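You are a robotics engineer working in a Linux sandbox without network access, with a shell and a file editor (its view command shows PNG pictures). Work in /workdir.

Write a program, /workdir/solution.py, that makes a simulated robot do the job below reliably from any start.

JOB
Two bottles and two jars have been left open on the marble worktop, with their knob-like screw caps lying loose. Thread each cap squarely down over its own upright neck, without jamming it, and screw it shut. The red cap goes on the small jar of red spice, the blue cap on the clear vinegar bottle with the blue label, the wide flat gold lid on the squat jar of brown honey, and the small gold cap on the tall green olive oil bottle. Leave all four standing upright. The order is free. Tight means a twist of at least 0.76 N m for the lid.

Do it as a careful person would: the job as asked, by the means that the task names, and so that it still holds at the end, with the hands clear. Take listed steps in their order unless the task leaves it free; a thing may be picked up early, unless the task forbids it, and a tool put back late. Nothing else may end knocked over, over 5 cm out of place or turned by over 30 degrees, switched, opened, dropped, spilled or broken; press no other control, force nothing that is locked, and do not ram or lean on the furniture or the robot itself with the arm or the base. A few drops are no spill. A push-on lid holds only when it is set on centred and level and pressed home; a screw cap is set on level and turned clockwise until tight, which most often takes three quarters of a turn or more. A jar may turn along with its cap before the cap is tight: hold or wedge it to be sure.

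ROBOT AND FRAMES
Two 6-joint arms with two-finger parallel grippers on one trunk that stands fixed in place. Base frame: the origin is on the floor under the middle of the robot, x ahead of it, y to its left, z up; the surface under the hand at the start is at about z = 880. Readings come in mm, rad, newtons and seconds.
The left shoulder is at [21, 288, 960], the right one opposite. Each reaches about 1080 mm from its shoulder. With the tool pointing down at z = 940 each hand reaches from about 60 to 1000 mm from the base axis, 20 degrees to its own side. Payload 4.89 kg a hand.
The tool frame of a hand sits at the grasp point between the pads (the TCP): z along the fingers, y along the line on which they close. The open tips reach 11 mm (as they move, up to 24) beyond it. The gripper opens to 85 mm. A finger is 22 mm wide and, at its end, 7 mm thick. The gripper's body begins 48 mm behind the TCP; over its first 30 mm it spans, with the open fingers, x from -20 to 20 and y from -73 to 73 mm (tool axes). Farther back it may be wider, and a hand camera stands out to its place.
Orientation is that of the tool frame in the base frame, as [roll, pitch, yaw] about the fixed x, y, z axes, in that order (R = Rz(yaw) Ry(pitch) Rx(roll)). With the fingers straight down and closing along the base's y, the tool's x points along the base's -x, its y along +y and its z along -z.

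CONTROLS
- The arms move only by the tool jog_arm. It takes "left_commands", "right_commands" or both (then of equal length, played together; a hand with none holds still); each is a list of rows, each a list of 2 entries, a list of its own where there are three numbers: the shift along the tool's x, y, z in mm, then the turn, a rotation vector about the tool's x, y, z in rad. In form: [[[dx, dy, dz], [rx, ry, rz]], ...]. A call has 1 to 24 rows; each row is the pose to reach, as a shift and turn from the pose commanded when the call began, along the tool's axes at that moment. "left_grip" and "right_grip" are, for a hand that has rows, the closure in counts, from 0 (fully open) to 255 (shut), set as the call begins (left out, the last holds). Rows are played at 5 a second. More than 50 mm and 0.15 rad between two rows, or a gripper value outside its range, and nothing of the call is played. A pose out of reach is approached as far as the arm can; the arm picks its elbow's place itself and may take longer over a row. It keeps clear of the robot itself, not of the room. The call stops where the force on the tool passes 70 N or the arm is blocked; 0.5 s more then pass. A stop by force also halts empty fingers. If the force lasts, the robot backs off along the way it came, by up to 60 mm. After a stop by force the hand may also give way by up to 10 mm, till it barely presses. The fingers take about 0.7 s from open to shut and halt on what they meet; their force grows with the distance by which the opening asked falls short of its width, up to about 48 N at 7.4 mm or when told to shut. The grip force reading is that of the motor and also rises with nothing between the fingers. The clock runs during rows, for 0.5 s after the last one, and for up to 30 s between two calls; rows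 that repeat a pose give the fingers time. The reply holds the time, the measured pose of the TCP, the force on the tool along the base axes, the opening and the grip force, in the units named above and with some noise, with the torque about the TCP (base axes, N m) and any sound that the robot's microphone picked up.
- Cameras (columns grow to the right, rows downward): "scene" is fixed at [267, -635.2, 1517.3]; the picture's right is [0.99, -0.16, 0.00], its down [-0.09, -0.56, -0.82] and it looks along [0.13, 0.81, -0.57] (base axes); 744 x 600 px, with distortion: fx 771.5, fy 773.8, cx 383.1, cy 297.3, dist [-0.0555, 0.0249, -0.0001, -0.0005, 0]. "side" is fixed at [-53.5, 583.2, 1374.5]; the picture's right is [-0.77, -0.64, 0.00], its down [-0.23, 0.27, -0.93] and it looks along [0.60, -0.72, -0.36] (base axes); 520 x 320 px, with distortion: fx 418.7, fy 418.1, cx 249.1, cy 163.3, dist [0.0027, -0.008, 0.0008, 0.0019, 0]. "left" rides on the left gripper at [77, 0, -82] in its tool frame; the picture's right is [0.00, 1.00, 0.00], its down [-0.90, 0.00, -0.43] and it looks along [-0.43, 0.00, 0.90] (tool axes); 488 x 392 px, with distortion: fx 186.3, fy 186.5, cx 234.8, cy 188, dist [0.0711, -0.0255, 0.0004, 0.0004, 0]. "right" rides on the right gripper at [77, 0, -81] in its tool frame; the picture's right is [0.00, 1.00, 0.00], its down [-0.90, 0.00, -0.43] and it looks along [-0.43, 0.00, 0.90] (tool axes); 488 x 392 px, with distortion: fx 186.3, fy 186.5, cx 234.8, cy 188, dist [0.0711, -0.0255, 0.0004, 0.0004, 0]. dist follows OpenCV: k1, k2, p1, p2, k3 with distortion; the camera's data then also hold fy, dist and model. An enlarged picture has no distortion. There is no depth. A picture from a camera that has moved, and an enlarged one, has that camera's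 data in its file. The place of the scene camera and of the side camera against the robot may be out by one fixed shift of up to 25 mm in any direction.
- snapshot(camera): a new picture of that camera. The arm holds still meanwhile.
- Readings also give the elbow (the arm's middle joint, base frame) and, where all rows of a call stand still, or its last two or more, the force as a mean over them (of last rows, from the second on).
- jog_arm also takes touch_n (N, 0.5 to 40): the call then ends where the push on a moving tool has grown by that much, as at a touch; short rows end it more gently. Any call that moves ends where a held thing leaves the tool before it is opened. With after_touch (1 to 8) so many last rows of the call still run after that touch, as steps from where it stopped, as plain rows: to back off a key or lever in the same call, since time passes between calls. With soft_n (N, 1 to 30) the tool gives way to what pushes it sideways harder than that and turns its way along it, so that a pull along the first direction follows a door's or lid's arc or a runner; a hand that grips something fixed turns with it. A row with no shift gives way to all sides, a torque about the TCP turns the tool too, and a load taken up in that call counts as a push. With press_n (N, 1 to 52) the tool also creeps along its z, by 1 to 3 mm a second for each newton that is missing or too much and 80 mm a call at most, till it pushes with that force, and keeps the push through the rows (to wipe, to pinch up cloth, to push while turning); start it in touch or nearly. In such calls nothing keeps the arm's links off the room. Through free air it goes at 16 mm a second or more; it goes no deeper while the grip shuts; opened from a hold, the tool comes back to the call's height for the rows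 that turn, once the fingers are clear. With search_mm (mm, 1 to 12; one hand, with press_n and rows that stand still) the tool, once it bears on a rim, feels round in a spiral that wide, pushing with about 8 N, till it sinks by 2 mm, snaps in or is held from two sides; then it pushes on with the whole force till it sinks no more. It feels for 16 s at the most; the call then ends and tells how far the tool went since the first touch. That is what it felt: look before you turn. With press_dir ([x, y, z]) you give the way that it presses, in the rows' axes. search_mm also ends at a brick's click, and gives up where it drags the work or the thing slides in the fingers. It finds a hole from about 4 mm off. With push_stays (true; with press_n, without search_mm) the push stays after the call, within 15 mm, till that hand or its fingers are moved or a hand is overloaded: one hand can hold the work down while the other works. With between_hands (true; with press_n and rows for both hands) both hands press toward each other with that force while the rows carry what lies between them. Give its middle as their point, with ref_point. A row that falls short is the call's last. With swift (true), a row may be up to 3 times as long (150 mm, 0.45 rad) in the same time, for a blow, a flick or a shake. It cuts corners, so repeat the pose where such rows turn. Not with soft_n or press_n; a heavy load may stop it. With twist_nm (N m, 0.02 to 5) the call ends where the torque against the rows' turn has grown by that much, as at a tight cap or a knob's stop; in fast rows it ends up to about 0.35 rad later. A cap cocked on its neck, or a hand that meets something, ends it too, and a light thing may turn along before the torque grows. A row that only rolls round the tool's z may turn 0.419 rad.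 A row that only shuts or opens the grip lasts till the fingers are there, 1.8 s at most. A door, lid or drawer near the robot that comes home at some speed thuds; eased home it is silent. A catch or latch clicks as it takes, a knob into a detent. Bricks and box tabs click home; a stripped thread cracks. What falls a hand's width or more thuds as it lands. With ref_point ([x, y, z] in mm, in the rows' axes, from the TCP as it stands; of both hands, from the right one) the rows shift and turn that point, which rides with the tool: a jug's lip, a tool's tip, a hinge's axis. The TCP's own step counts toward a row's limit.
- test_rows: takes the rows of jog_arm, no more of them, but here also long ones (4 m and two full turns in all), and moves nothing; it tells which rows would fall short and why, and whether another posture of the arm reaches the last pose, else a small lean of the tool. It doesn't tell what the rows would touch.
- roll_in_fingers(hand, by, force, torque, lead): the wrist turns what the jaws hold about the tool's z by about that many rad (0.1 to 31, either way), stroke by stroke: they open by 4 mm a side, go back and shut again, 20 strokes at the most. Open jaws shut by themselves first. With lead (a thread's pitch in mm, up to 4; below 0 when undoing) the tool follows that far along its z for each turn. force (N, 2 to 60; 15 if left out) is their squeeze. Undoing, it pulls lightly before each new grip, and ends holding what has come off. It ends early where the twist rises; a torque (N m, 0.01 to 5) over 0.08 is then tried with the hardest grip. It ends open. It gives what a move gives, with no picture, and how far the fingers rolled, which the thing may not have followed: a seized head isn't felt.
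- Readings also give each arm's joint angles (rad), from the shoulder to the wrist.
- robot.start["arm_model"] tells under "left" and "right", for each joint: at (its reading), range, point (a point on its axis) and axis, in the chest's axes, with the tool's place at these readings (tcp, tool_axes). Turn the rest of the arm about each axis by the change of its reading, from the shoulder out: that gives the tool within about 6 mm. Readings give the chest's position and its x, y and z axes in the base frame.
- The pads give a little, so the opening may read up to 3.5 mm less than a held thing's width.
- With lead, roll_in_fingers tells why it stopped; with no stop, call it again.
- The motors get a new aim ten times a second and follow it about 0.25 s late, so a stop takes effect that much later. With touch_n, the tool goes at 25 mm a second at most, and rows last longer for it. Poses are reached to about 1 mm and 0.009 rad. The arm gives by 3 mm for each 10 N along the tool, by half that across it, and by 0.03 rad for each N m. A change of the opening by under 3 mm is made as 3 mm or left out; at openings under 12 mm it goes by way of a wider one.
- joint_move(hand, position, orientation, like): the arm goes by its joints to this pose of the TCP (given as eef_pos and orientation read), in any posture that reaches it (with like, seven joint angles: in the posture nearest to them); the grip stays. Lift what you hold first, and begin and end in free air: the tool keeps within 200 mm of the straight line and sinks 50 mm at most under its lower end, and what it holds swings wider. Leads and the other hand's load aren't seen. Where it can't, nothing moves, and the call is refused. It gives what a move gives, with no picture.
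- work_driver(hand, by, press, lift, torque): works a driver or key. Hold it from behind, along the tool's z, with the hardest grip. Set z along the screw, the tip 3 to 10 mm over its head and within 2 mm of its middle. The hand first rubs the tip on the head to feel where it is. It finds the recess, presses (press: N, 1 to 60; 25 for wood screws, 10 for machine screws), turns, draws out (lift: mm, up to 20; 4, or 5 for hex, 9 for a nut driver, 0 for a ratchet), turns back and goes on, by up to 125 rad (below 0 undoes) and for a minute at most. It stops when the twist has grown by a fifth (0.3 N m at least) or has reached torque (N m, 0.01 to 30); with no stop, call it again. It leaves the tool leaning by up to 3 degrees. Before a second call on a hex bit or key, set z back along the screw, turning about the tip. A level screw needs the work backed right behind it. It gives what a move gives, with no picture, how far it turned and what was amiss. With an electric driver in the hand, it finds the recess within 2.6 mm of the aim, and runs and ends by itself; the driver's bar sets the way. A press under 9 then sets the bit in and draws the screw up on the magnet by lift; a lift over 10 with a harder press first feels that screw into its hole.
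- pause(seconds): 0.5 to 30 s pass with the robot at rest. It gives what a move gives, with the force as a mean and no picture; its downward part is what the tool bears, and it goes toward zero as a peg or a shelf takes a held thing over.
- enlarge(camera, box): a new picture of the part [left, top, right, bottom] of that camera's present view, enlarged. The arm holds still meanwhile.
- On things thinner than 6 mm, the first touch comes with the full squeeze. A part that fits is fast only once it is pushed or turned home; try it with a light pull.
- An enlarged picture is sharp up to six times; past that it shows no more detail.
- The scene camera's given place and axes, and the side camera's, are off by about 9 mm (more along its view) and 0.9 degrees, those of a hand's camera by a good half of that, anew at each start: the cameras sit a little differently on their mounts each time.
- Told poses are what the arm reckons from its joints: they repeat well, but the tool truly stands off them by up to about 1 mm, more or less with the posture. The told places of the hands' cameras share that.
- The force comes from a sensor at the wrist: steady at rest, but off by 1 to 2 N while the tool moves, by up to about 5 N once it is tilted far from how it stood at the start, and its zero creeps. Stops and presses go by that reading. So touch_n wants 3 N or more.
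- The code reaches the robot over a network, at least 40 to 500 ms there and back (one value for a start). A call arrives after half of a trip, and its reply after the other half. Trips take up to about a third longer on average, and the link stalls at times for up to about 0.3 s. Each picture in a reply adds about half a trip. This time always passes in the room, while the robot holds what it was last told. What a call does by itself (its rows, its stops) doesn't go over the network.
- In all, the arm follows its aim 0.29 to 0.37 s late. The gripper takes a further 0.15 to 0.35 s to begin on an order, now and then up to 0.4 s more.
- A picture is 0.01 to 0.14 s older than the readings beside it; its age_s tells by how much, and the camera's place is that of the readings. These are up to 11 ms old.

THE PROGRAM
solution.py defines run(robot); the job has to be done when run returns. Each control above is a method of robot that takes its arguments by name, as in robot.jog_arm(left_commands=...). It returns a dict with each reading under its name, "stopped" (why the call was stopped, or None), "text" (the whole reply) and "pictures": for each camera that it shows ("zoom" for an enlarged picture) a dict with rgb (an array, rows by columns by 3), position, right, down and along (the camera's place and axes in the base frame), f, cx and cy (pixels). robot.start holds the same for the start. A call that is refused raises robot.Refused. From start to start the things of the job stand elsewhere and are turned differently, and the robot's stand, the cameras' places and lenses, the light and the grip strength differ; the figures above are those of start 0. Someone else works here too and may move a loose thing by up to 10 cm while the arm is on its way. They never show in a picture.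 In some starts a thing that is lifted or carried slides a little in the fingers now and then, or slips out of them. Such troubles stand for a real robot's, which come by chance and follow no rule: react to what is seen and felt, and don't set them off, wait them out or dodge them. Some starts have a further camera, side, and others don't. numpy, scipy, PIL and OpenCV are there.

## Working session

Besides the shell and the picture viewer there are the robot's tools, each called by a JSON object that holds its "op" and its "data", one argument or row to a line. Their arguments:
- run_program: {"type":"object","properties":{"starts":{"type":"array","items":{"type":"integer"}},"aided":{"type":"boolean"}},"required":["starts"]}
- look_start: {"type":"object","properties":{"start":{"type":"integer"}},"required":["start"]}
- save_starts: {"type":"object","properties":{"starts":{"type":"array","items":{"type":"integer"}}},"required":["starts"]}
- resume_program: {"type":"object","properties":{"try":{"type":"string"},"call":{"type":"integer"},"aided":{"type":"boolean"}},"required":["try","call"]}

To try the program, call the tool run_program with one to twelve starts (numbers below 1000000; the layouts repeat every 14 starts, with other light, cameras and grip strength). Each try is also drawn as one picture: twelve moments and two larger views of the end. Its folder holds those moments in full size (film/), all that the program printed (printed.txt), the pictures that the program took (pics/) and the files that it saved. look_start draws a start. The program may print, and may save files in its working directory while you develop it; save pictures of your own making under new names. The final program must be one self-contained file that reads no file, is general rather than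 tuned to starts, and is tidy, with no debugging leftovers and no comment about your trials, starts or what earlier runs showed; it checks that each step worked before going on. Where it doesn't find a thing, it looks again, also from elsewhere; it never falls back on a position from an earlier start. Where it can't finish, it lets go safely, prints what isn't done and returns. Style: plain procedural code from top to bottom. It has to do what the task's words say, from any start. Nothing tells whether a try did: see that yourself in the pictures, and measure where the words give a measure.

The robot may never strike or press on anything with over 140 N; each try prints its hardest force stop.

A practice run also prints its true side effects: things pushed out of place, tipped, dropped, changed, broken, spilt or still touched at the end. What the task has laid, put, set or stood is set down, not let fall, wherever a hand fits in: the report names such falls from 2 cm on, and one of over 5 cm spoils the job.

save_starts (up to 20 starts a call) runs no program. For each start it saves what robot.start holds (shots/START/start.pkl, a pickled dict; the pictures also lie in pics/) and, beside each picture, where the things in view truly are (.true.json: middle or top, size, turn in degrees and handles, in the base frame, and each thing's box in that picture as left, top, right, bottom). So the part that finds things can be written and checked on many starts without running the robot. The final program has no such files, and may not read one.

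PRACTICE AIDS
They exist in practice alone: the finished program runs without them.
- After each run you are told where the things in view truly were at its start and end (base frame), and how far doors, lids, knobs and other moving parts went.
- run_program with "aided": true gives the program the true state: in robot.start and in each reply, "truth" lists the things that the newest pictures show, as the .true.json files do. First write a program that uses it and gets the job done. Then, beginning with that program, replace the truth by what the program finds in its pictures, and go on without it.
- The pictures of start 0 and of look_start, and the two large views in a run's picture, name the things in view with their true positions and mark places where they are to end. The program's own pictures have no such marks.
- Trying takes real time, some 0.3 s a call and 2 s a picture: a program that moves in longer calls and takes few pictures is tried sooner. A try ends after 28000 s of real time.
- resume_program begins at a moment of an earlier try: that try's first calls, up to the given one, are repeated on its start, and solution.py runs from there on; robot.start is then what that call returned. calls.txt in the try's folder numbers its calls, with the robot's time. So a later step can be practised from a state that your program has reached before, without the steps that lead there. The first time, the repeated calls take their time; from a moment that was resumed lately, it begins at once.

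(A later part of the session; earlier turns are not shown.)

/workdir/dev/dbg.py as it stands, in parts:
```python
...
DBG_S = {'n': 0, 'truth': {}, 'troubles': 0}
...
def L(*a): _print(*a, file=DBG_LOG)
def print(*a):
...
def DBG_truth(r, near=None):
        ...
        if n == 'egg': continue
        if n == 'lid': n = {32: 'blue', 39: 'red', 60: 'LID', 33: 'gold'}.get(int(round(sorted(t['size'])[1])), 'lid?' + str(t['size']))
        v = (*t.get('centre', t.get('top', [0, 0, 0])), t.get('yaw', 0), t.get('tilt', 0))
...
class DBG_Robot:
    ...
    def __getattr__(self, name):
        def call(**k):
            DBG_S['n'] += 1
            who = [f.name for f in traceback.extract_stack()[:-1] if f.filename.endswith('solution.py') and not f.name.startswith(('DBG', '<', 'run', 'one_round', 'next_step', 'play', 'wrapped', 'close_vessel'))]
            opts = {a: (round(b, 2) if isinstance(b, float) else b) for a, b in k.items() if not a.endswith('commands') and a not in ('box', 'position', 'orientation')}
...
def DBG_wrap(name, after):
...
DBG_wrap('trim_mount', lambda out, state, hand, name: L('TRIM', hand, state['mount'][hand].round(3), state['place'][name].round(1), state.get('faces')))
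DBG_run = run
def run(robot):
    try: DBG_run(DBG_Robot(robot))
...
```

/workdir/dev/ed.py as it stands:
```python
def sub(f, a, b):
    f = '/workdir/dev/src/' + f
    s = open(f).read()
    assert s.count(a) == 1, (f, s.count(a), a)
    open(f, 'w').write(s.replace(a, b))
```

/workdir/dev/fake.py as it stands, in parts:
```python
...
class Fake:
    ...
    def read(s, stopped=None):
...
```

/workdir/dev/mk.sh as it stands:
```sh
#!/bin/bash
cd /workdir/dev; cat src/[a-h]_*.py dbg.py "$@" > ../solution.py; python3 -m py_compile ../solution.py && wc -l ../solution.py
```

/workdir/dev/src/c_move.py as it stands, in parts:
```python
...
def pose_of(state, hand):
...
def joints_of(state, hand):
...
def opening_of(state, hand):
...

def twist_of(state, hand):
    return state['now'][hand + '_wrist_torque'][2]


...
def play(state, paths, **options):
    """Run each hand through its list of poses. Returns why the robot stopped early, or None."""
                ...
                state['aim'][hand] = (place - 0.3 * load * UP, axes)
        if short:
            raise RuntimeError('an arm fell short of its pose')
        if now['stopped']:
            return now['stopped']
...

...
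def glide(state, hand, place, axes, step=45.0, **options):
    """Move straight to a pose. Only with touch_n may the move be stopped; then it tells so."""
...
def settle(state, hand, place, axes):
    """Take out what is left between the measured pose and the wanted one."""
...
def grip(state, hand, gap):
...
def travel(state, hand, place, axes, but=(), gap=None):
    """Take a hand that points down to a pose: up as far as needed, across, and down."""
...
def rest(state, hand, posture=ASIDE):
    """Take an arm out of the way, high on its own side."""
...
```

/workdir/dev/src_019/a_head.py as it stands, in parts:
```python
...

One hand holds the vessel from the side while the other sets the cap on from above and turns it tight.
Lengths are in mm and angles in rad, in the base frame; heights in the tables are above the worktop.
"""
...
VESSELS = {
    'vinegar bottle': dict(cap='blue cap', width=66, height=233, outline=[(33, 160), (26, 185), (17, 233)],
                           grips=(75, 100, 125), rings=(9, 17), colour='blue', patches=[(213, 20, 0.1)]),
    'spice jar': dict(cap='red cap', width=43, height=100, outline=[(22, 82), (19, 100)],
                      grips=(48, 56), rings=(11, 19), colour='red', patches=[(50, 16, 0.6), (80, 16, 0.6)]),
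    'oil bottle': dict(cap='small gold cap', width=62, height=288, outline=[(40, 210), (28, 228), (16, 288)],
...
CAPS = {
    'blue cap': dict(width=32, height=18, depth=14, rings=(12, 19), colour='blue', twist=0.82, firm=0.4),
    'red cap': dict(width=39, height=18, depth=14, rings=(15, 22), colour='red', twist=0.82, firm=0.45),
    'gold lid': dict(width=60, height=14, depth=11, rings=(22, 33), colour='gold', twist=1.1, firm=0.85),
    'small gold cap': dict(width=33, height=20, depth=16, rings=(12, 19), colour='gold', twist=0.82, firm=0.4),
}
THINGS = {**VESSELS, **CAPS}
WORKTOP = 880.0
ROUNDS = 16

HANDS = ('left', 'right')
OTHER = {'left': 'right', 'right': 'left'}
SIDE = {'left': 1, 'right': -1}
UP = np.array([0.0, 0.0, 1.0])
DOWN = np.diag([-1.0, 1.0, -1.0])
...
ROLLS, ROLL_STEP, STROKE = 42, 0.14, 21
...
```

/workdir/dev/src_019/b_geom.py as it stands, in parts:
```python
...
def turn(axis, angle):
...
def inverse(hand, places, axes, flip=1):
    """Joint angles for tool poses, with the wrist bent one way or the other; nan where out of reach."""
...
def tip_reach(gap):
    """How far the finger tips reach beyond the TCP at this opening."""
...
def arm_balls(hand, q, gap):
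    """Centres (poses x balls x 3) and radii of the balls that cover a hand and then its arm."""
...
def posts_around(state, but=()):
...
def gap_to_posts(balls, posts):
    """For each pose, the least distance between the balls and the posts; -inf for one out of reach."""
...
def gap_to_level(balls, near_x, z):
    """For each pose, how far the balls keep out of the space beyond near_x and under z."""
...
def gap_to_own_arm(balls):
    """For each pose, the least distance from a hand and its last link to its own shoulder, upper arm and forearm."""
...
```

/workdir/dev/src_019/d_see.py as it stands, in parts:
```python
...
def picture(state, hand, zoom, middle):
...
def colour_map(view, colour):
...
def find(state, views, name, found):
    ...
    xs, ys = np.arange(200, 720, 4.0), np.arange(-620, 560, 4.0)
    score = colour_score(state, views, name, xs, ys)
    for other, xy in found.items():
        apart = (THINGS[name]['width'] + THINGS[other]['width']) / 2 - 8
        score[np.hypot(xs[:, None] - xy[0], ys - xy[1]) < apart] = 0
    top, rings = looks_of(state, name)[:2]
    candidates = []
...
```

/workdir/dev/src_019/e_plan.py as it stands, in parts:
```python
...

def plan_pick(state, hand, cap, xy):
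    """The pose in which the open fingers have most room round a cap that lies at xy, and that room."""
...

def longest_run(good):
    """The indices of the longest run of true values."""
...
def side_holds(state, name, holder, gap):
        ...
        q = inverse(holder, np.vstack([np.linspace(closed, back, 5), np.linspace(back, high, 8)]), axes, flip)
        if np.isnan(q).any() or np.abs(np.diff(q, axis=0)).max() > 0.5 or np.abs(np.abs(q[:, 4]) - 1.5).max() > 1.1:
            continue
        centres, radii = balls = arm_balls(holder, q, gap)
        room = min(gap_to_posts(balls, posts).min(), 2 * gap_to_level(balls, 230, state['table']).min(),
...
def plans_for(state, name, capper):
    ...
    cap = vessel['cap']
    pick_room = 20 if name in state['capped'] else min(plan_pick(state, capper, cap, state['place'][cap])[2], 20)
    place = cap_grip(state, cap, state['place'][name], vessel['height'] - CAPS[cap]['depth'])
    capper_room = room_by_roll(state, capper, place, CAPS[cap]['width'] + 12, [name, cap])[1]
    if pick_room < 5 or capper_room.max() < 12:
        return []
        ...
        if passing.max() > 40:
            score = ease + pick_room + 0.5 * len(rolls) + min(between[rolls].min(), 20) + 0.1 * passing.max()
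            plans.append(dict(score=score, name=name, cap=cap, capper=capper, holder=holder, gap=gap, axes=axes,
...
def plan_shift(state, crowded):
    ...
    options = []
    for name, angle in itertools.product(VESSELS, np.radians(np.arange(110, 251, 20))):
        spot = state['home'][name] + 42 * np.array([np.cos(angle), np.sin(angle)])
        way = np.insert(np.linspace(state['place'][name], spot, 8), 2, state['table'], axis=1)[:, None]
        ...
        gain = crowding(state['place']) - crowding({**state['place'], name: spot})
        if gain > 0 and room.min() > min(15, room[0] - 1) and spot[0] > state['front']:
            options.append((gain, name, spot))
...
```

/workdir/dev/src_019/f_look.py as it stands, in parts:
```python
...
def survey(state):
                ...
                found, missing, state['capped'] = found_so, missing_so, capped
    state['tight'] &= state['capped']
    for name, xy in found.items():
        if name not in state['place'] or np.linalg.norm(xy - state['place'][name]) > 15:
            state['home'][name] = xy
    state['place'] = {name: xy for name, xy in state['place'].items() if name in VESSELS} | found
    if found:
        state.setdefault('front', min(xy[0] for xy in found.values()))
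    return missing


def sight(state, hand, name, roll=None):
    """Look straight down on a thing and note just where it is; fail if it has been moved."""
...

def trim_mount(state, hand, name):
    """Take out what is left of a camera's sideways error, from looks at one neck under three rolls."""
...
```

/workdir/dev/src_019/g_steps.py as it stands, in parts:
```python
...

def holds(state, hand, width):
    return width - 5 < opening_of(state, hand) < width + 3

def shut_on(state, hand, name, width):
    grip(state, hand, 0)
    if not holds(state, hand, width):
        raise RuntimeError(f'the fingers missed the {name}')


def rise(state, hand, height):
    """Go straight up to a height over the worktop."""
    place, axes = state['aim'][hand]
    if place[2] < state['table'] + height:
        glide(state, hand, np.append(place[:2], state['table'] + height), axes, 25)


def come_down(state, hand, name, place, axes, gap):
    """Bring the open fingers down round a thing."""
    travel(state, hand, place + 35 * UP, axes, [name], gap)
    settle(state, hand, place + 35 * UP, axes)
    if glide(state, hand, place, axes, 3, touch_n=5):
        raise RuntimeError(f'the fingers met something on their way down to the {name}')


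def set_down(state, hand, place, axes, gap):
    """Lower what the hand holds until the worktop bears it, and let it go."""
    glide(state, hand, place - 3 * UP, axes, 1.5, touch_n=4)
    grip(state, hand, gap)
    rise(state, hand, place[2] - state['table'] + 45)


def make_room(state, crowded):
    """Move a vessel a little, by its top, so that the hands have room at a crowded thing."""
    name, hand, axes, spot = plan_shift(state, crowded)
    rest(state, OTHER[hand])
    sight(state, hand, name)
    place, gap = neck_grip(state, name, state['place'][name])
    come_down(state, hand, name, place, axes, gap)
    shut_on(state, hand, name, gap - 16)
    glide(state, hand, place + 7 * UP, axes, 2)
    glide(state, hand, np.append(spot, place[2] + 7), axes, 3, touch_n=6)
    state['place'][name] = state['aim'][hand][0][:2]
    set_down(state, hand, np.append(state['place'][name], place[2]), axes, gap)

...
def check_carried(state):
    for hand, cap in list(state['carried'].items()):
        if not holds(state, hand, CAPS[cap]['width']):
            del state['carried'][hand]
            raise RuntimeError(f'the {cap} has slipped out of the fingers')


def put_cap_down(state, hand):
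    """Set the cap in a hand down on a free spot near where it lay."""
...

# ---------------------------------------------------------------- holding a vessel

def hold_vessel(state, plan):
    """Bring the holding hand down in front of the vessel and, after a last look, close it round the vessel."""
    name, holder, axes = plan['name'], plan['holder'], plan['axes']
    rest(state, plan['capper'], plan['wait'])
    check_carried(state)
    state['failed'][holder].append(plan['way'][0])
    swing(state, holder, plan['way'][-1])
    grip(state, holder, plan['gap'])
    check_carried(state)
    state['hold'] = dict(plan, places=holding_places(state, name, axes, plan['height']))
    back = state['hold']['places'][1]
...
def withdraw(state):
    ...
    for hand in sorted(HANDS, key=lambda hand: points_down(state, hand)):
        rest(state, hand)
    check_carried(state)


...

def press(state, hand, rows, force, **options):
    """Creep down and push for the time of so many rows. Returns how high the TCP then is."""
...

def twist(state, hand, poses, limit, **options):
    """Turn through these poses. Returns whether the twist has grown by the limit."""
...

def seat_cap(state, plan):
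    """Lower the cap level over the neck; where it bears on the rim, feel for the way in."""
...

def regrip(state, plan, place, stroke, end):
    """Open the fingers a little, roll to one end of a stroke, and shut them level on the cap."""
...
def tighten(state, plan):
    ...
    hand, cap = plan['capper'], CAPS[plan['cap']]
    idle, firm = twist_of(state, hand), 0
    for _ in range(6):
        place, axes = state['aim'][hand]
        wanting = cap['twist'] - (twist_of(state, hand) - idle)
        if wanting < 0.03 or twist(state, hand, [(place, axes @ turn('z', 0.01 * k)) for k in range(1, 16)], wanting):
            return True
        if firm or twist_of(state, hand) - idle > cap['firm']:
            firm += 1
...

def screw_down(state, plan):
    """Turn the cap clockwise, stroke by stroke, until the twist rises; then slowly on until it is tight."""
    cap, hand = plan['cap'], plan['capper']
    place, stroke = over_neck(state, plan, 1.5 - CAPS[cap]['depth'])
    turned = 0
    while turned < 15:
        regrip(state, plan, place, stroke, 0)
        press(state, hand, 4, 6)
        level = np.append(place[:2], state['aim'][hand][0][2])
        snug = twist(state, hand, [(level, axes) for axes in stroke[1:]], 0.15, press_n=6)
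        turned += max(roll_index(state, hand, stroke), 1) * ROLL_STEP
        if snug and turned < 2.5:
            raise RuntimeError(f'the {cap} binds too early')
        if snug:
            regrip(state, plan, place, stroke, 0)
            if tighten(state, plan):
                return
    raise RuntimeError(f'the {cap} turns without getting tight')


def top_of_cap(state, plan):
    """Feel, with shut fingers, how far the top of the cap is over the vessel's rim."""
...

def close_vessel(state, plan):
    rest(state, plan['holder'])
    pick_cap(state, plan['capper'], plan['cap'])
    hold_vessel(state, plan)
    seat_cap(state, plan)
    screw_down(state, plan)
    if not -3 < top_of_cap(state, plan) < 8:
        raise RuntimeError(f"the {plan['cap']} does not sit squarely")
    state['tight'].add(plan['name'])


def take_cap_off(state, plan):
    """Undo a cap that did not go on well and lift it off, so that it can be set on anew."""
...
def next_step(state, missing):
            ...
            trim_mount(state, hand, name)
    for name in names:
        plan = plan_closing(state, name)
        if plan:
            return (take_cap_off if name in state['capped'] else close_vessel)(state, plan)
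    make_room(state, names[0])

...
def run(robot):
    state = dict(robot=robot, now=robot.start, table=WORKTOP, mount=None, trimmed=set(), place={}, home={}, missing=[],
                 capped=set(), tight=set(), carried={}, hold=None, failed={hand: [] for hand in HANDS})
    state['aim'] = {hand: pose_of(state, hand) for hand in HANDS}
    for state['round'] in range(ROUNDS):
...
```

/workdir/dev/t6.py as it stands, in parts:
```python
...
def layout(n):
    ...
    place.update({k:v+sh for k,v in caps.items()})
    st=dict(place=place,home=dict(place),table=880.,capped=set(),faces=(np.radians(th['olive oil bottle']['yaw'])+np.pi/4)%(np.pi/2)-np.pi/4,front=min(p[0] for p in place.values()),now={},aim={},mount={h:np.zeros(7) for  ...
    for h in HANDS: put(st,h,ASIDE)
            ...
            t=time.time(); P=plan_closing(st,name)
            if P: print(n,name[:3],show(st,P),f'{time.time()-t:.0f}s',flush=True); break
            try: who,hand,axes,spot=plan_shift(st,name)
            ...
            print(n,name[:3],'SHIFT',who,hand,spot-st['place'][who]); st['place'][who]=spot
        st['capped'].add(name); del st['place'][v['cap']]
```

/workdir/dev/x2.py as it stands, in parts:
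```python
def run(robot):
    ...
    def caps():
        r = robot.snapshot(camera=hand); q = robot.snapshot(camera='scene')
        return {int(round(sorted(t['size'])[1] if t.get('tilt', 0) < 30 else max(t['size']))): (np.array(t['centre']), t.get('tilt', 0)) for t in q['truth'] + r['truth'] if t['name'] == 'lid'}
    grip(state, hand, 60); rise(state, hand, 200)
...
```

```bash
cd /workdir/dev; cp -r src src_pre_restructure; cat > /tmp/e1.py <<'EOF'
import sys; sys.path.insert(0,'/workdir/dev')
from ed import sub
sub('a_head.py','''One hand holds the vessel from the side while the other sets the cap on from above and turns it tight.
''','''Each cap is first set on its neck from above; then one hand holds the vessel from the side and the other turns the cap.
''')
sub('a_head.py','ROUNDS = 16\n','ROUNDS = 26\nLEAN = np.pi / 4\n')

# moving
sub('c_move.py','''def twist_of(state, hand):
    return state['now'][hand + '_wrist_torque'][2]
''','''def torque_of(state, hand):
    return np.array(state['now'][hand + '_wrist_torque'], float)
''')
sub('c_move.py','''        if short:
            raise RuntimeError('an arm fell short of its pose')
''','''        for hand, cap in list(state['carried'].items()):
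            if opening_of(state, hand) < CAPS[cap]['width'] - 5:
                del state['carried'][hand]
                raise RuntimeError(f'the {cap} has slipped out of the fingers')
        if short:
            raise RuntimeError('an arm fell short of its pose')
''')

# seeing
sub('d_see.py','''    score = colour_score(state, views, name, xs, ys)
    for other, xy in found.items():
''','''    score = colour_score(state, views, name, xs, ys)
    if name in CAPS and 'front' in state:
        score[xs > state['front'] + FREE_DEPTH] = 0
    for other, xy in found.items():
''')
sub('a_head.py','WORKTOP = 880.0\n','WORKTOP = 880.0\nFREE_DEPTH = 200\n')
open('/workdir/dev/src/d_see.py','a').write('''
def shades_of(state, view, cap, xy):
    """How a cap's colour changes from its middle to its edge, which tells its top from its open side."""
    rings = np.outer(np.linspace(0.05, 0.45, 17) * CAPS[cap]['width'], np.exp(2j * np.pi * np.arange(60) / 60))
    top = np.full(rings.shape, state['table'] + CAPS[cap]['height'])
    pixels = project(view, state['mount'][view['hand']], np.dstack([xy[0] + rings.real, xy[1] + rings.imag, top]))
    levels = np.log(np.median(cv2.remap(view['rgb'], pixels.astype(np.float32), None, cv2.INTER_LINEAR), 1) + 25.0)
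    return levels - levels.mean(0)


def box_of(state, view, cap):
    """The middle, the longer side and the direction of a side of the smallest box round a cap's colour."""
    span, xy = np.arange(-45, 45, 0.5), state['place'][cap]
    flat = seen_from_above(view, state['mount'][view['hand']], colour_map(view, CAPS[cap]['colour']),
                           xy[0] + span, xy[1] + span, state['table'] + 0.6 * CAPS[cap]['width'])
    labels = cv2.connectedComponents((flat > 0.4).astype(np.uint8))[1]
    blob = np.argmax(np.bincount(labels[60:120, 60:120].ravel(), minlength=2)[1:]) + 1
    middle, sides, angle = cv2.minAreaRect((span[np.argwhere(labels == blob)] + xy).astype(np.float32))
    return np.array(middle), max(sides), np.radians(angle)

''')

# planning
s=open('/workdir/dev/src/e_plan.py').read()
a=s.index('def plan_pick('); b=s.index('def longest_run(')
s=s[:a]+'''def cap_pose(state, cap, xy, axes, lean=0.0, on_edge=False):
    """The pose of fingers, leaning out of these axes, round a cap on the worktop."""
    halves = np.array([CAPS[cap]['height'], CAPS[cap]['width']])[::-1 if on_edge else 1] / 2
    depths = np.minimum(halves - 3 - 10 * abs(np.sin(lean)), 7)
    tips = np.append(xy, state['table'] + halves[0] - depths[0]) + np.sign(lean) * depths[1] * axes[:, 0]
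    axes = axes @ turn('y', lean)
    return tips - tip_reach(CAPS[cap]['width']) * axes[:, 2], axes


def plan_pick(state, hand, cap, xy, leans=(0.0,), facing=None):
    """The axes that give the open fingers most room round a cap at all these leans, and that room."""
    rolls = rolled(hand, cap_grip(state, cap, xy, 0))[1]
    if facing is not None:
        rolls = [turn('z', facing + half_turn) @ DOWN for half_turn in (0, np.pi)]
    options = []
    for axes in rolls:
        poses = [cap_pose(state, cap, xy, axes, lean, facing is not None) for lean in leans]
        q = np.vstack([inverse(hand, column(state, place), leaning) for place, leaning in poses])
        if np.isfinite(q).all():
            balls = arm_balls(hand, q, CAPS[cap]['width'] + 16)
            room = min(gap_to_posts(balls, posts_around(state, [cap])).min(), gap_to_own_arm(balls).min(),
                       gap_to_level(balls, state['front'] + FREE_DEPTH + 30, state['table'] + 100).min())
            options.append((min(room, 30) - abs(q[0, 5] - joints_of(state, hand)[5]), axes, room))
    return max(options, key=lambda option: option[0], default=(0, DOWN, -np.inf))[1:]


def plan_spot(state, hand, cap, leans):
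    """A place near its vessel, in the row where the caps lay, and axes in which to set a cap down with room."""
    vessel = next(name for name in VESSELS if VESSELS[name]['cap'] == cap)
    spots = itertools.product(state['front'] + np.array([5, 40]), range(-300, 301, 25))
    for xy in sorted(map(np.array, spots), key=lambda xy: xy[0] + abs(xy[1] - state['place'][vessel][1])):
        axes, room = plan_pick(state, hand, cap, xy, leans)
        if room > 22:
            return xy, axes
    raise RuntimeError(f'there is no free spot for the {cap}')


def plan_seat(state, hand, name):
    """The axes that give the fingers most room as they leave a cap on its neck, and that room."""
    cap = VESSELS[name]['cap']
    place = cap_grip(state, cap, state['place'][name], VESSELS[name]['height'] - CAPS[cap]['depth'])
    axes, room = room_by_roll(state, hand, place, CAPS[cap]['width'] + 12, [name, cap])
    detour = np.nan_to_num(np.abs(rolled(hand, place)[0][:, 5] - joints_of(state, hand)[5]))
    best = np.argmax(np.minimum(room, 30) - detour)
    return axes[best], room[best]


'''+s[b:]
open('/workdir/dev/src/e_plan.py','w').write(s)
sub('e_plan.py','''        if np.isnan(q).any() or np.abs(np.diff(q, axis=0)).max() > 0.5 or np.abs(np.abs(q[:, 4]) - 1.5).max() > 1.1:
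            continue
''','''        bend = np.abs(np.abs(q[:, 4]) - 1.5).max()
        if np.isnan(q).any() or np.abs(np.diff(q, axis=0)).max() > 0.5 or bend > 1.1 or q[:, 3].max() > 2.3:
            continue
''')
sub('e_plan.py','''    pick_room = 20 if name in state['capped'] else min(plan_pick(state, capper, cap, state['place'][cap])[2], 20)
''','')
sub('e_plan.py','if pick_room < 5 or capper_room.max() < 12:','if capper_room.max() < 12:')
sub('e_plan.py','score = ease + pick_room + 0.5','score = ease + 0.5')
sub('e_plan.py','''    for name, angle in itertools.product(VESSELS, np.radians(np.arange(110, 251, 20))):
''','''    movable = [name for name in VESSELS if name in state['tight'] or name not in state['capped']]
    for name, angle in itertools.product(movable, np.radians(np.arange(110, 251, 20))):
''')
sub('e_plan.py',"and spot[0] > state['front']:","and spot[0] > state['front'] - 15:")

# looking
sub('f_look.py','''    state['tight'] &= state['capped']
''','''    state['tight'] &= state['capped']
    state['askew'] &= state['capped']
''')
sub('f_look.py','''    if found:
        state.setdefault('front', min(xy[0] for xy in found.values()))
''','''    if found.keys() & CAPS.keys():
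        state.setdefault('front', np.median([xy[0] for name, xy in found.items() if name in CAPS]) - 5)
''')
s=open('/workdir/dev/src/f_look.py').read()
a=s.index('def sight('); b=s.index('def trim_mount(')
s=s[:a]+'''def look_down(state, hand, name, roll=None):
    """A picture from straight over a thing, the middle of its rings, and how clearly they show."""
    top, rings = looks_of(state, name)[:2]
    travel(state, hand, *plan_look(state, hand, name, joints_of(state, hand)[5] if roll is None else roll))
    view = picture(state, hand, 3 if rings[1] > 25 else 4, UP)
    return view, *ring_search(state, [view], state['place'][name], state['table'] + top, rings, 12, 0.25)


def sight(state, hand, name, roll=None):
    """Note just where a vessel is; fail if it has been moved."""
    thought = state['place'][name]
    for _ in range(3):
        view, xy, roundness = look_down(state, hand, name, roll)
        if roundness < 0.18 or np.linalg.norm(xy - thought) > 8:
            break
        off_centre = np.linalg.norm(xy - state['place'][name])
        state['place'][name] = xy
        if off_centre < 4:
            if name == 'oil bottle':
                state['faces'] = squareness(state, view, xy)
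            return
    raise RuntimeError(f'the {name} is no longer where it was seen')


def sight_cap(state, hand, cap):
    """Note just where a loose cap is, and tell from its first look how it lies. On edge, also tell how it faces."""
    view, xy, roundness = look_down(state, hand, cap)
    first = state['first'].get(cap)
    if roundness > (0.6 * first['roundness'] if first else 0.18) and np.linalg.norm(xy - state['place'][cap]) < 8:
        state['place'][cap] = xy
        shades = shades_of(state, view, cap, xy)
        first = state['first'].setdefault(cap, dict(roundness=roundness, shades=shades, allowed=0.1))
        unlike = np.sqrt(np.mean((shades - first['shades']) ** 2))
        if unlike < first['allowed']:
            return 'upright', None
        first['allowed'] = 0.85 * unlike
        return 'upside down', None
    middle, length, facing = box_of(state, view, cap)
    if not first or abs(length - CAPS[cap]['width']) > 8:
        raise RuntimeError(f'the {cap} is no longer where it was seen')
    state['place'][cap] = middle
    # Either side of the box may be the cap's face, so they are tried in turn.
    return 'on edge', facing + state['round'] * np.pi / 2


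'''+s[b:]
open('/workdir/dev/src/f_look.py','w').write(s)

# steps
s=open('/workdir/dev/src/g_steps.py').read()
a=s.index('def holds('); b=s.index('# ---------------------------------------------------------------- holding a vessel')
s=s[:a]+'''def shut_on(state, hand, name, width):
    if not width - 5 < grip(state, hand, 0) < width + 3:
        raise RuntimeError(f'the fingers missed the {name}')


def rise(state, hand, height):
    """Go straight up to a height over the worktop."""
    place, axes = state['aim'][hand]
    if place[2] < state['table'] + height:
        glide(state, hand, np.append(place[:2], state['table'] + height), axes, 20)


def come_down(state, hand, name, place, axes, gap):
    """Bring the open fingers down round a thing."""
    travel(state, hand, place + 35 * UP, axes, [name], gap)
    settle(state, hand, place + 35 * UP, axes)
    if glide(state, hand, place, axes, 3, touch_n=5):
        raise RuntimeError(f'the fingers met something on their way down to the {name}')


def set_down(state, hand, place, axes, gap):
    """Lower what the hand holds until the worktop bears it, and let it go."""
    glide(state, hand, place - 3 * UP, axes, 1.5, touch_n=4)
    grip(state, hand, gap)


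def make_room(state, crowded):
    """Move a vessel a little, by its top, so that the hands have room at a crowded one."""
    name, hand, axes, spot = plan_shift(state, crowded)
    rest(state, OTHER[hand])
    sight(state, hand, name)
    place, gap = neck_grip(state, name, state['place'][name])
    come_down(state, hand, name, place, axes, gap)
    shut_on(state, hand, name, gap - 16)
    glide(state, hand, place + 7 * UP, axes, 2)
    glide(state, hand, np.append(spot, place[2] + 7), axes, 3, touch_n=6)
    state['place'][name] = state['aim'][hand][0][:2]
    set_down(state, hand, np.append(state['place'][name], place[2]), axes, gap)


def lift_cap(state, hand, cap):
    shut_on(state, hand, cap, CAPS[cap]['width'])
    state['carried'][hand] = cap
    del state['place'][cap]
    rise(state, hand, 70)


def pick_cap(state, hand, cap, lean=0.0, facing=None):
    axes, room = plan_pick(state, hand, cap, state['place'][cap], [lean], facing)
    if room < 2:
        raise RuntimeError(f'there is no room for the fingers at the {cap}')
    place, axes = cap_pose(state, cap, state['place'][cap], axes, lean, facing is not None)
    come_down(state, hand, cap, place, axes, CAPS[cap]['width'] + 16)
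    lift_cap(state, hand, cap)


def put_cap_down(state, hand, lean=0.0, on_edge=False):
    """Set the cap in a hand down on a free spot. Returns the axes that the fingers lean out of there."""
    cap = state['carried'][hand]
    xy, axes = plan_spot(state, hand, cap, sorted({-lean, 0.0, lean}))
    place, leaning = cap_pose(state, cap, xy, axes, lean, on_edge)
    rest(state, OTHER[hand])
    travel(state, hand, place + 25 * UP, leaning)
    set_down(state, hand, place, leaning, CAPS[cap]['width'] + 8)
    state['place'][cap] = xy
    del state['carried'][hand]
    return axes


def fetch_cap(state, hand, cap, lie, facing):
    """Take a cap that lies awkwardly to a free spot. Leaning the other way there tips it by a quarter turn."""
    pick_cap(state, hand, cap, LEAN, facing)
    if lie == 'upside down':
        axes = put_cap_down(state, hand, -LEAN, True)
        leans = np.append(np.linspace(-LEAN, LEAN, 13), LEAN)
        if play(state, {hand: [cap_pose(state, cap, state['place'][cap], axes, lean, True) for lean in leans]}):
            raise RuntimeError(f'the {hand} hand was stopped on its way')
        lift_cap(state, hand, cap)
    put_cap_down(state, hand, LEAN if lie == 'upright' else -LEAN)


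# ---------------------------------------------------------------- setting a cap on

def press(state, hand, rows):
    """Creep down and push lightly for the time of so many rows. Returns how high the TCP then is."""
    play(state, {hand: [state['aim'][hand]] * rows}, press_n=6)
    return pose_of(state, hand)[0][2]


def sink(state, hand, lowest):
    """Creep down until the hand bears on something, or is under the lowest height. Returns how high it then is."""
    before, height = np.inf, pose_of(state, hand)[0][2]
    while lowest < height < before - 1:
        before, height = height, press(state, hand, 8)
    return height


def feel_down(state, hand, place, axes):
    """Lower the cap from just over a place until it bears. Returns the TCP then, and toward which side it bears."""
    rise(state, hand, place[2] + 5 - state['table'])
    glide(state, hand, place + 5 * UP, axes, 10)
    settle(state, hand, place + 5 * UP, axes)
    idle = torque_of(state, hand)
    sink(state, hand, place[2] - 20)
    lever = np.cross(UP, torque_of(state, hand) - idle)
    return pose_of(state, hand)[0], lever / max(np.linalg.norm(lever), 0.01)


def seat_cap(state, hand, name):
    """Feel the rim's height beside the middle; then lower the cap level, a little aside each time it meets the rim."""
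    cap = state['carried'][hand]
    sight(state, hand, name)
    place = cap_grip(state, cap, state['place'][name], VESSELS[name]['height'])
    axes = plan_seat(state, hand, name)[0]
    beside = place + 4 * axes[:, 0] + 2 * UP
    travel(state, hand, beside + 35 * UP, axes, [name])
    on_rim = feel_down(state, hand, beside, axes)[0][2]
    if on_rim < place[2] - 14:
        raise RuntimeError(f'the {name} is no longer where it was seen')
    for _ in range(10):
        place, side = feel_down(state, hand, np.append(place[:2], on_rim), axes)
        if place[2] < on_rim - 19:
            raise RuntimeError(f'the {name} is no longer where it was seen')
        if place[2] < on_rim - 4:
            grip(state, hand, CAPS[cap]['width'] + 12)
            del state['carried'][hand]
            state['capped'].add(name)
            state['turned'][name] = 0
            return
        place += 1.3 * side
    raise RuntimeError(f'the {cap} would not go over the neck')


def put_cap_on(state, name):
    """Carry a vessel's cap to its neck, or first to where it can be taken squarely."""
    cap = VESSELS[name]['cap']
    able = [hand for hand in HANDS
            if min(plan_pick(state, hand, cap, state['place'][cap])[1], plan_seat(state, hand, name)[1]) > 5]
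    hand = max(able or HANDS, key=lambda hand: SIDE[hand] * state['place'][cap][1])
    rest(state, OTHER[hand])
    lie, facing = sight_cap(state, hand, cap)
    if able and lie == 'upright':
        pick_cap(state, hand, cap)
        seat_cap(state, hand, name)
    else:
        fetch_cap(state, hand, cap, lie, facing)


'''+s[b:]
a=s.index('def press(state, hand, rows, force'); b=s.index('def twist(')
s=s[:a]+s[b:]
a=s.index('def seat_cap(state, plan)'); b=s.index('def regrip(')
s=s[:a]+s[b:]
a=s.index('def screw_down('); b=s.index('def top_of_cap(')
s=s[:a]+'''def screw_down(state, plan):
    """Turn the cap clockwise, stroke by stroke, until the twist rises; then slowly on. Returns whether it got tight."""
    name, cap, hand = plan['name'], plan['cap'], plan['capper']
    place, stroke = over_neck(state, plan, 1.5 - CAPS[cap]['depth'])
    come_down(state, hand, name, place, stroke[0], CAPS[cap]['width'] + 14)
    while state['turned'][name] < 15:
        regrip(state, plan, place, stroke, 0)
        press(state, hand, 4)
        level = np.append(place[:2], state['aim'][hand][0][2])
        snug = twist(state, hand, [(level, axes) for axes in stroke[1:]], 0.15, press_n=6)
        state['turned'][name] += max(roll_index(state, hand, stroke), 1) * ROLL_STEP
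        if snug and state['turned'][name] < 2.5:
            return False
        if snug:
            regrip(state, plan, place, stroke, 0)
            if tighten(state, plan):
                return True
    return False


'''+s[b:]
a=s.index('def close_vessel('); b=s.index('def take_cap_off(')
s=s[:a]+'''def close_vessel(state, plan):
    """Screw down a cap that sits on its neck, and check that it ends as low as a tight one does."""
    name = plan['name']
    hold_vessel(state, plan)
    sight(state, plan['capper'], name)
    if not (screw_down(state, plan) and -3 < top_of_cap(state, plan) < 6.5):
        state['askew'].add(name)
        raise RuntimeError(f"the {plan['cap']} did not go on squarely")
    state['tight'].add(name)


'''+s[b:]
open('/workdir/dev/src/g_steps.py','w').write(s)
sub('g_steps.py','''    rest(state, plan['capper'], plan['wait'])
    check_carried(state)
''','''    rest(state, holder)
    rest(state, plan['capper'], plan['wait'])
''')
sub('g_steps.py','''    grip(state, holder, plan['gap'])
    check_carried(state)
''','''    grip(state, holder, plan['gap'])
''')
sub('g_steps.py','''        rest(state, hand)
    check_carried(state)
''','''        rest(state, hand)
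''')
sub('g_steps.py',"idle, firm = twist_of(state, hand), 0","idle, firm = torque_of(state, hand)[2], 0")
sub('g_steps.py',"cap['twist'] - (twist_of(state, hand) - idle)","cap['twist'] - (torque_of(state, hand)[2] - idle)")
sub('g_steps.py',"if firm or twist_of(state, hand) - idle","if firm or torque_of(state, hand)[2] - idle")
sub('g_steps.py','''    rest(state, plan['holder'])
    hold_vessel(state, plan)
    place, stroke''','''    hold_vessel(state, plan)
    place, stroke''')
sub('g_steps.py','''    for name in names:
        plan = plan_closing(state, name)
        if plan:
            return (take_cap_off if name in state['capped'] else close_vessel)(state, plan)
''','''    for name in sorted(names, key=lambda name: name not in state['capped']):
        plan = plan_closing(state, name)
        if plan and name in state['capped']:
            return (take_cap_off if name in state['askew'] else close_vessel)(state, plan)
        if plan:
            return put_cap_on(state, name)
''')
sub('g_steps.py','''                 capped=set(), tight=set(), carried={}, hold=None, failed={hand: [] for hand in HANDS})
''','''                 first={}, carried={}, capped=set(), askew=set(), tight=set(), turned=dict.fromkeys(VESSELS, 0),
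                 hold=None, failed={hand: [] for hand in HANDS})
''')
EOF
python3 /tmp/e1.py && cat src/[a-h]_*.py > /tmp/s.py && python3 -m pyflakes /tmp/s.py; awk 'length>120{print FILENAME": "FNR}' src/*.py; tail -c 300 src/d_see.py | cat -A | tail -5; grep -n -B3 "^def shades_of" src/d_see.py; python3 -c "
import cv2,numpy as np
print(cv2.minAreaRect(np.zeros((0,2),np.float32)))"
```

```text
ctedComponents((flat > 0.4).astype(np.uint8))[1]$
    blob = np.argmax(np.bincount(labels[60:120, 60:120].ravel(), minlength=2)[1:]) + 1$
    middle, sides, angle = cv2.minAreaRect((span[np.argwhere(labels == blob)] + xy).astype(np.float32))$
    return np.array(middle), max(sides), np.radians(angle)$
$
232-
233-
234-
235:def shades_of(state, view, cap, xy):
((0.0, 0.0), (0.0, 0.0), 0.0)
python3.13: No module named pyflakes
```

```bash
cd /workdir/dev; python3 - <<'EOF'
from ed import sub
sub('d_see.py','\n\n\n\ndef shades_of','\n\n\ndef shades_of')
sub('d_see.py','np.radians(angle)\n\n','np.radians(angle)\n\n\n')
sub('g_steps.py',"stroke[0], CAPS[cap]['width'] + 14)","stroke[0], CAPS[cap]['width'] + 12)")
s=open('t6.py').read()
s=s.replace("capped=set(),faces","capped=set(),tight=set(),faces").replace("front=min(p[0] for p in place.values())","front=370+sh[0]")
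s=s.replace("f'{time.time()-t:.0f}s',flush","f'{time.time()-t:.0f}s','pick/seat',[(round(max(plan_pick(st,h,v['cap'],st['place'][v['cap']])[1],-99)),round(max(plan_seat(st,h,name)[1],-99))) for h in HANDS],flush")
s=s.replace("st['capped'].add(name); del","st['capped'].add(name); st['tight'].add(name); del")
open('t6.py','w').write(s)
EOF
nproc; (OMP_NUM_THREADS=1 python3 t6.py 0 1 3 4 5 6 7 > /tmp/a.txt 2>&1 & OMP_NUM_THREADS=1 python3 t6.py 8 9 10 11 12 13 > /tmp/b.txt 2>&1; wait); cat /tmp/a.txt /tmp/b.txt; python3 -m pycodestyle --version; python3 -m flake8 --version; which ruff pylint
```

```text
2
0 vin r: 66 az-30 t4 u1 h75 q=[ 1.    0.27  1.55  0.17 -2.04  0.04] n21 r2 w-0.4 g148 2s pick/seat [(40, -99), (47, 179)]
0 spi l: 58 az20 t8 u1 h56 q=[ 0.84 -0.2   1.99  0.07 -2.06  0.07] n21 r2 w-0.75 g241 2s pick/seat [(30, 43), (29, 75)]
0 oil l: 62 az70 t13 u1 h160 q=[ 0.42  0.22  1.53 -0.14 -0.79 -0.23] n21 r2 w-0.75 g272 0s pick/seat [(58, 185), (-99, 159)]
0 hon SHIFT oil bottle left [-14.36  39.47]
0 hon r: 43 az0 t8 u1 h56 q=[ 0.75 -0.07  1.89  0.06 -2.31  0.13] n13 r2 w-0.75 g239 0s pick/seat [(36, 9), (40, 36)]
1 vin r: 66 az-40 t4 u1 h125 q=[ 0.99  0.52  1.2   0.07 -1.86  0.02] n21 r2 w-0.4 g119 1s pick/seat [(32, -99), (35, 179)]
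1 spi l: 59 az10 t8 u1 h56 q=[ 0.58 -0.45  2.16 -0.01 -1.97  0.06] n21 r2 w-0.75 g327 2s pick/seat [(44, 81), (44, 90)]
1 oil l: 63 az68 t4 u1 h160 q=[ 0.45  0.2   1.65  0.18 -0.84 -0.06] n21 r2 w-0.75 g269 0s pick/seat [(43, 186), (42, -99)]
1 hon r: 53 az-30 t8 u1 h56 q=[ 0.61 -0.16  1.96  0.09 -1.66  0.01] n15 r2 w-0.75 g289 2s pick/seat [(59, 17), (48, 80)]
3 vin r: 65 az-60 t4 u1 h75 q=[ 0.96  0.49  1.24  0.09 -1.48 -0.01] n21 r2 w-0.4 g120 2s pick/seat [(74, -99), (74, 137)]
3 spi l: 58 az10 t8 u1 h56 q=[ 0.69 -0.22  2.01  0.06 -2.08  0.08] n21 r2 w-0.75 g275 1s pick/seat [(43, 55), (44, 56)]
3 oil l: 64 az15 t4 u1 h160 q=[ 1.07  0.45  1.31  0.08 -2.37  0.07] n21 r2 w-0.07 g97 0s pick/seat [(44, 185), (44, -99)]
3 hon r: 54 az-20 t8 u1 h56 q=[ 0.68 -0.16  1.96  0.09 -1.9   0.05] n15 r2 w-0.75 g269 1s pick/seat [(36, 12), (31, 73)]
4 vin r: 65 az-30 t8 u1 h125 q=[ 1.1   0.31  1.45  0.03 -2.14  0.09] n21 r2 w-0.07 g122 1s pick/seat [(17, -99), (18, 147)]
4 spi l: 58 az10 t8 u1 h56 q=[ 0.73 -0.38  2.12  0.01 -2.12  0.09] n21 r2 w-0.75 g295 1s pick/seat [(30, 45), (32, 32)]
4 oil l: 58 az87 t8 u1 h160 q=[ 0.37  0.35  1.41 -0.14 -0.44 -0.3 ] n21 r2 w-0.75 g255 0s pick/seat [(28, 181), (28, -99)]
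4 hon r: 54 az-20 t8 u1 h56 q=[ 0.8  -0.17  1.98  0.08 -2.01  0.07] n15 r2 w-0.75 g245 1s pick/seat [(48, 10), (45, 79)]
5 vin r: 66 az-50 t4 u1 h75 q=[ 0.96  0.28  1.54  0.18 -1.65  0.01] n21 r2 w-0.4 g125 2s pick/seat [(53, -99), (63, 158)]
5 spi l: 58 az20 t8 u1 h56 q=[ 0.62 -0.43  2.15 -0.   -1.84  0.04] n21 r2 w-0.75 g319 2s pick/seat [(62, 95), (58, 72)]
5 oil SHIFT honey jar left [-14.36 -39.47]
5 oil SHIFT oil bottle left [-14.36  39.47]
5 oil l: 30 az94 t30 u1 h160 q=[ 0.5   0.68  0.78 -1.07 -0.66 -0.83] n9 r2 w-0.75 g227 0s pick/seat [(47, 173), (46, -99)]
5 hon r: 54 az-10 t8 u1 h56 q=[ 0.98 -0.26  2.04  0.01 -2.37  0.14] n15 r2 w-0.75 g240 2s pick/seat [(13, 42), (13, 98)]
6 vin r: 64 az-70 t4 u1 h125 q=[ 0.93  0.5   1.22  0.08 -1.28 -0.02] n21 r2 w-0.4 g115 1s pick/seat [(43, -99), (52, 111)]
6 spi l: 58 az10 t8 u1 h56 q=[ 0.71 -0.46  2.16 -0.03 -2.1   0.08] n21 r2 w-0.75 g313 2s pick/seat [(28, 75), (50, 110)]
6 oil r: 64 az9 t20 u-1 h90 q=[ 0.91 -0.09  1.73 -0.57 -2.54 -2.58] n21 r3 w-0.75 g185 1s pick/seat [(25, 187), (25, 131)]
6 hon SHIFT oil bottle left [-14.36  39.47]
6 hon l: 52 az20 t8 u1 h56 q=[ 0.81 -0.08  1.9   0.09 -2.03  0.07] n15 r2 w-0.75 g226 1s pick/seat [(30, 15), (63, 95)]
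7 vin r: 66 az-40 t4 u1 h75 q=[ 0.98  0.3   1.51  0.17 -1.85  0.02] n21 r2 w-0.4 g143 2s pick/seat [(29, -99), (28, 170)]
7 spi l: 58 az20 t8 u1 h56 q=[ 0.89 -0.25  2.03  0.05 -2.1   0.08] n21 r2 w-0.75 g246 2s pick/seat [(19, 118), (20, 94)]
7 oil l: 65 az57 t4 u1 h160 q=[ 0.77  0.32  1.48  0.16 -1.35 -0.02] n21 r2 w-0.75 g187 0s pick/seat [(34, 176), (-99, -99)]
7 hon r: 55 az0 t8 u1 h56 q=[ 0.71 -0.2   2.    0.05 -2.27  0.12] n14 r2 w-0.75 g268 1s pick/seat [(34, 16), (31, 71)]
8 vin r: 63 az-70 t13 u1 h125 q=[ 0.89  0.45  1.2  -0.15 -1.24 -0.08] n21 r2 w-0.4 g127 2s pick/seat [(31, -99), (32, 122)]
8 spi l: 58 az0 t8 u1 h56 q=[ 0.73 -0.48  2.18 -0.06 -2.29  0.12] n21 r2 w-0.75 g317 2s pick/seat [(31, 97), (31, 79)]
8 oil r: 65 az-37 t4 u1 h125 q=[-0.2  -0.61  2.27 -0.01 -0.72 -0.08] n21 r2 w-0.75 g365 1s pick/seat [(63, 182), (52, 146)]
8 hon r: 53 az-30 t8 u1 h56 q=[ 0.86 -0.16  1.96  0.09 -1.9   0.05] n15 r2 w-0.75 g229 1s pick/seat [(57, 9), (59, 87)]
9 vin r: 66 az-50 t4 u1 h75 q=[ 0.94  0.36  1.43  0.15 -1.64  0.  ] n21 r2 w-0.4 g144 2s pick/seat [(54, -99), (74, 159)]
9 spi r: 58 az-20 t8 u1 h56 q=[ 0.9  -0.16  1.97  0.07 -2.12  0.09] n21 r2 w-0.75 g223 2s pick/seat [(12, 64), (11, 99)]
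9 oil l: 59 az18 t13 u1 h160 q=[ 1.17  0.57  1.03 -0.31 -2.4   0.25] n21 r3 w-0.07 g61 1s pick/seat [(17, 170), (17, -99)]
9 hon r: 44 az0 t4 u1 h56 q=[ 0.69 -0.26  2.08  0.17 -2.26  0.06] n13 r2 w-0.75 g286 1s pick/seat [(33, 10), (32, 33)]
10 vin l: 67 az0 t4 u1 h75 q=[ 0.82 -0.51  2.23  0.05 -2.39  0.07] n21 r2 w-0.75 g323 3s pick/seat [(21, 112), (20, 151)]
10 spi l: 58 az20 t8 u1 h56 q=[ 0.9  -0.43  2.15 -0.02 -2.11  0.08] n21 r2 w-0.75 g292 1s pick/seat [(25, 51), (9, 38)]
10 oil r: 67 az5 t4 u1 h90 q=[ 0.78 -0.32  2.13  0.13 -2.44  0.08] n21 r3 w-0.75 g283 1s pick/seat [(41, 182), (35, 129)]
10 hon SHIFT oil bottle left [-14.36  39.47]
10 hon r: 55 az-10 t8 u1 h56 q=[ 0.82 -0.22  2.01  0.05 -2.21  0.1 ] n14 r2 w-0.75 g249 1s pick/seat [(40, 7), (36, 61)]
11 vin r: 61 az-70 t4 u1 h125 q=[ 1.02  0.33  1.47  0.16 -1.37 -0.01] n21 r2 w-0.07 g85 1s pick/seat [(16, -99), (12, 75)]
11 spi l: 62 az10 t13 u-1 h48 q=[ 1.22 -0.33  1.96 -0.37 -2.57 -2.77] n21 r2 w-0.75 g254 1s pick/seat [(7, 115), (8, 94)]
11 oil l: 63 az71 t4 u1 h160 q=[ 0.55  0.04  1.82  0.2  -0.89 -0.06] n21 r2 w-0.75 g175 0s pick/seat [(10, 185), (11, 116)]
11 hon r: 55 az-10 t8 u1 h56 q=[ 0.92 -0.2   2.    0.04 -2.31  0.13] n14 r2 w-0.75 g228 1s pick/seat [(23, 7), (34, 49)]
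12 vin l: 63 az50 t20 u-1 h125 q=[-0.05 -0.25  1.85 -0.51 -0.72  2.72] n21 r4 w-0.75 g369 1s pick/seat [(34, 135), (55, 135)]
12 spi r: 55 az-20 t8 u1 h56 q=[ 1.08 -0.06  1.88  0.06 -2.3   0.13] n16 r2 w-0.75 g169 1s pick/seat [(24, 31), (23, 32)]
12 oil l: 62 az78 t13 u1 h160 q=[ 0.6   0.26  1.47 -0.14 -0.84 -0.21] n21 r2 w-0.75 g166 0s pick/seat [(27, 169), (25, -99)]
12 hon r: 53 az0 t8 u1 h56 q=[ 0.79 -0.22  2.02  0.03 -2.35  0.14] n13 r2 w-0.75 g255 1s pick/seat [(46, 7), (47, 46)]
13 vin r: 66 az-40 t4 u1 h125 q=[ 1.08  0.28  1.54  0.17 -1.95  0.03] n21 r2 w-0.07 g128 1s pick/seat [(10, -99), (12, 163)]
13 spi l: 63 az20 t4 u1 h48 q=[ 1.19 -0.45  2.2   0.07 -2.41  0.08] n21 r2 w-0.75 g281 2s pick/seat [(18, 56), (17, 80)]
13 oil l: 65 az9 t8 u-1 h160 q=[ 1.16  0.25  1.44 -0.14 -2.56 -2.93] n21 r2 w-0.07 g124 0s pick/seat [(60, 186), (14, 142)]
13 hon r: 42 az-30 t4 u1 h56 q=[ 0.77 -0.23  2.07  0.19 -1.82  0.02] n15 r2 w-0.75 g256 0s pick/seat [(26, 7), (27, 48)]
python3.13: No module named pycodestyle
python3.13: No module named flake8
which: no ruff in (/usr/local/sbin:/usr/local/bin:/usr/sbin:/usr/bin:/sbin:/bin)
which: no pylint in (/usr/local/sbin:/usr/local/bin:/usr/sbin:/usr/bin:/sbin:/bin)
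```

```bash
cd /workdir/dev; python3 - <<'EOF'
from ed import sub
sub('g_steps.py','''    able = [hand for hand in HANDS
            if min(plan_pick(state, hand, cap, state['place'][cap])[1], plan_seat(state, hand, name)[1]) > 5]
    hand = max(able or HANDS, key=lambda hand: SIDE[hand] * state['place'][cap][1])
''','''    room = {hand: min(plan_pick(state, hand, cap, state['place'][cap])[1], plan_seat(state, hand, name)[1])
            for hand in HANDS}
    hand = max(HANDS, key=lambda hand: np.clip(room[hand], 5, 20) + SIDE[hand] * state['place'][cap][1] / 400)
''')
sub('g_steps.py',"if able and lie == 'upright':","if room[hand] > 5 and lie == 'upright':")
s=open('dbg.py').read()
s=s.replace("DBG_run = run\n",'''def DBG_feel(out, state, hand, place, axes):
    L('FEEL', (out[0] - place).round(1), 'side', out[1][:2].round(2), 'T', torque_of(state, hand), 'F', state['now'][hand + '_force'], 'at', out[0].round(1))
DBG_wrap('feel_down', DBG_feel)
def DBG_shades(out, state, view, cap, xy):
    if cap in state['first']: L('UNLIKE', cap, round(np.sqrt(np.mean((out - state['first'][cap]['shades']) ** 2)), 3), 'allowed', round(state['first'][cap]['allowed'], 3), 'first round', round(state['first'][cap]['roundness'], 2))
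DBG_wrap('shades_of', DBG_shades)
DBG_wrap('sight_cap', lambda out, state, hand, cap: L('LIE', cap, out, 'truth', DBG_S['truth'].get({'blue cap': 'blue', 'red cap': 'red', 'gold lid': 'LID', 'small gold cap': 'gold'}[cap])))
DBG_wrap('box_of', lambda out, *a: L('BOX', out))
DBG_wrap('plan_spot', lambda out, *a: L('SPOT', out[0], out[1][:, 0].round(2)))
DBG_run = run
''').replace("'close_vessel'))]","'close_vessel', 'put_cap_on'))]").replace("sorted(t['size'])[1]","max(t['size'])")
open('dbg.py','w').write(s)
EOF
./mk.sh
```

```text
1446 ../solution.py
```

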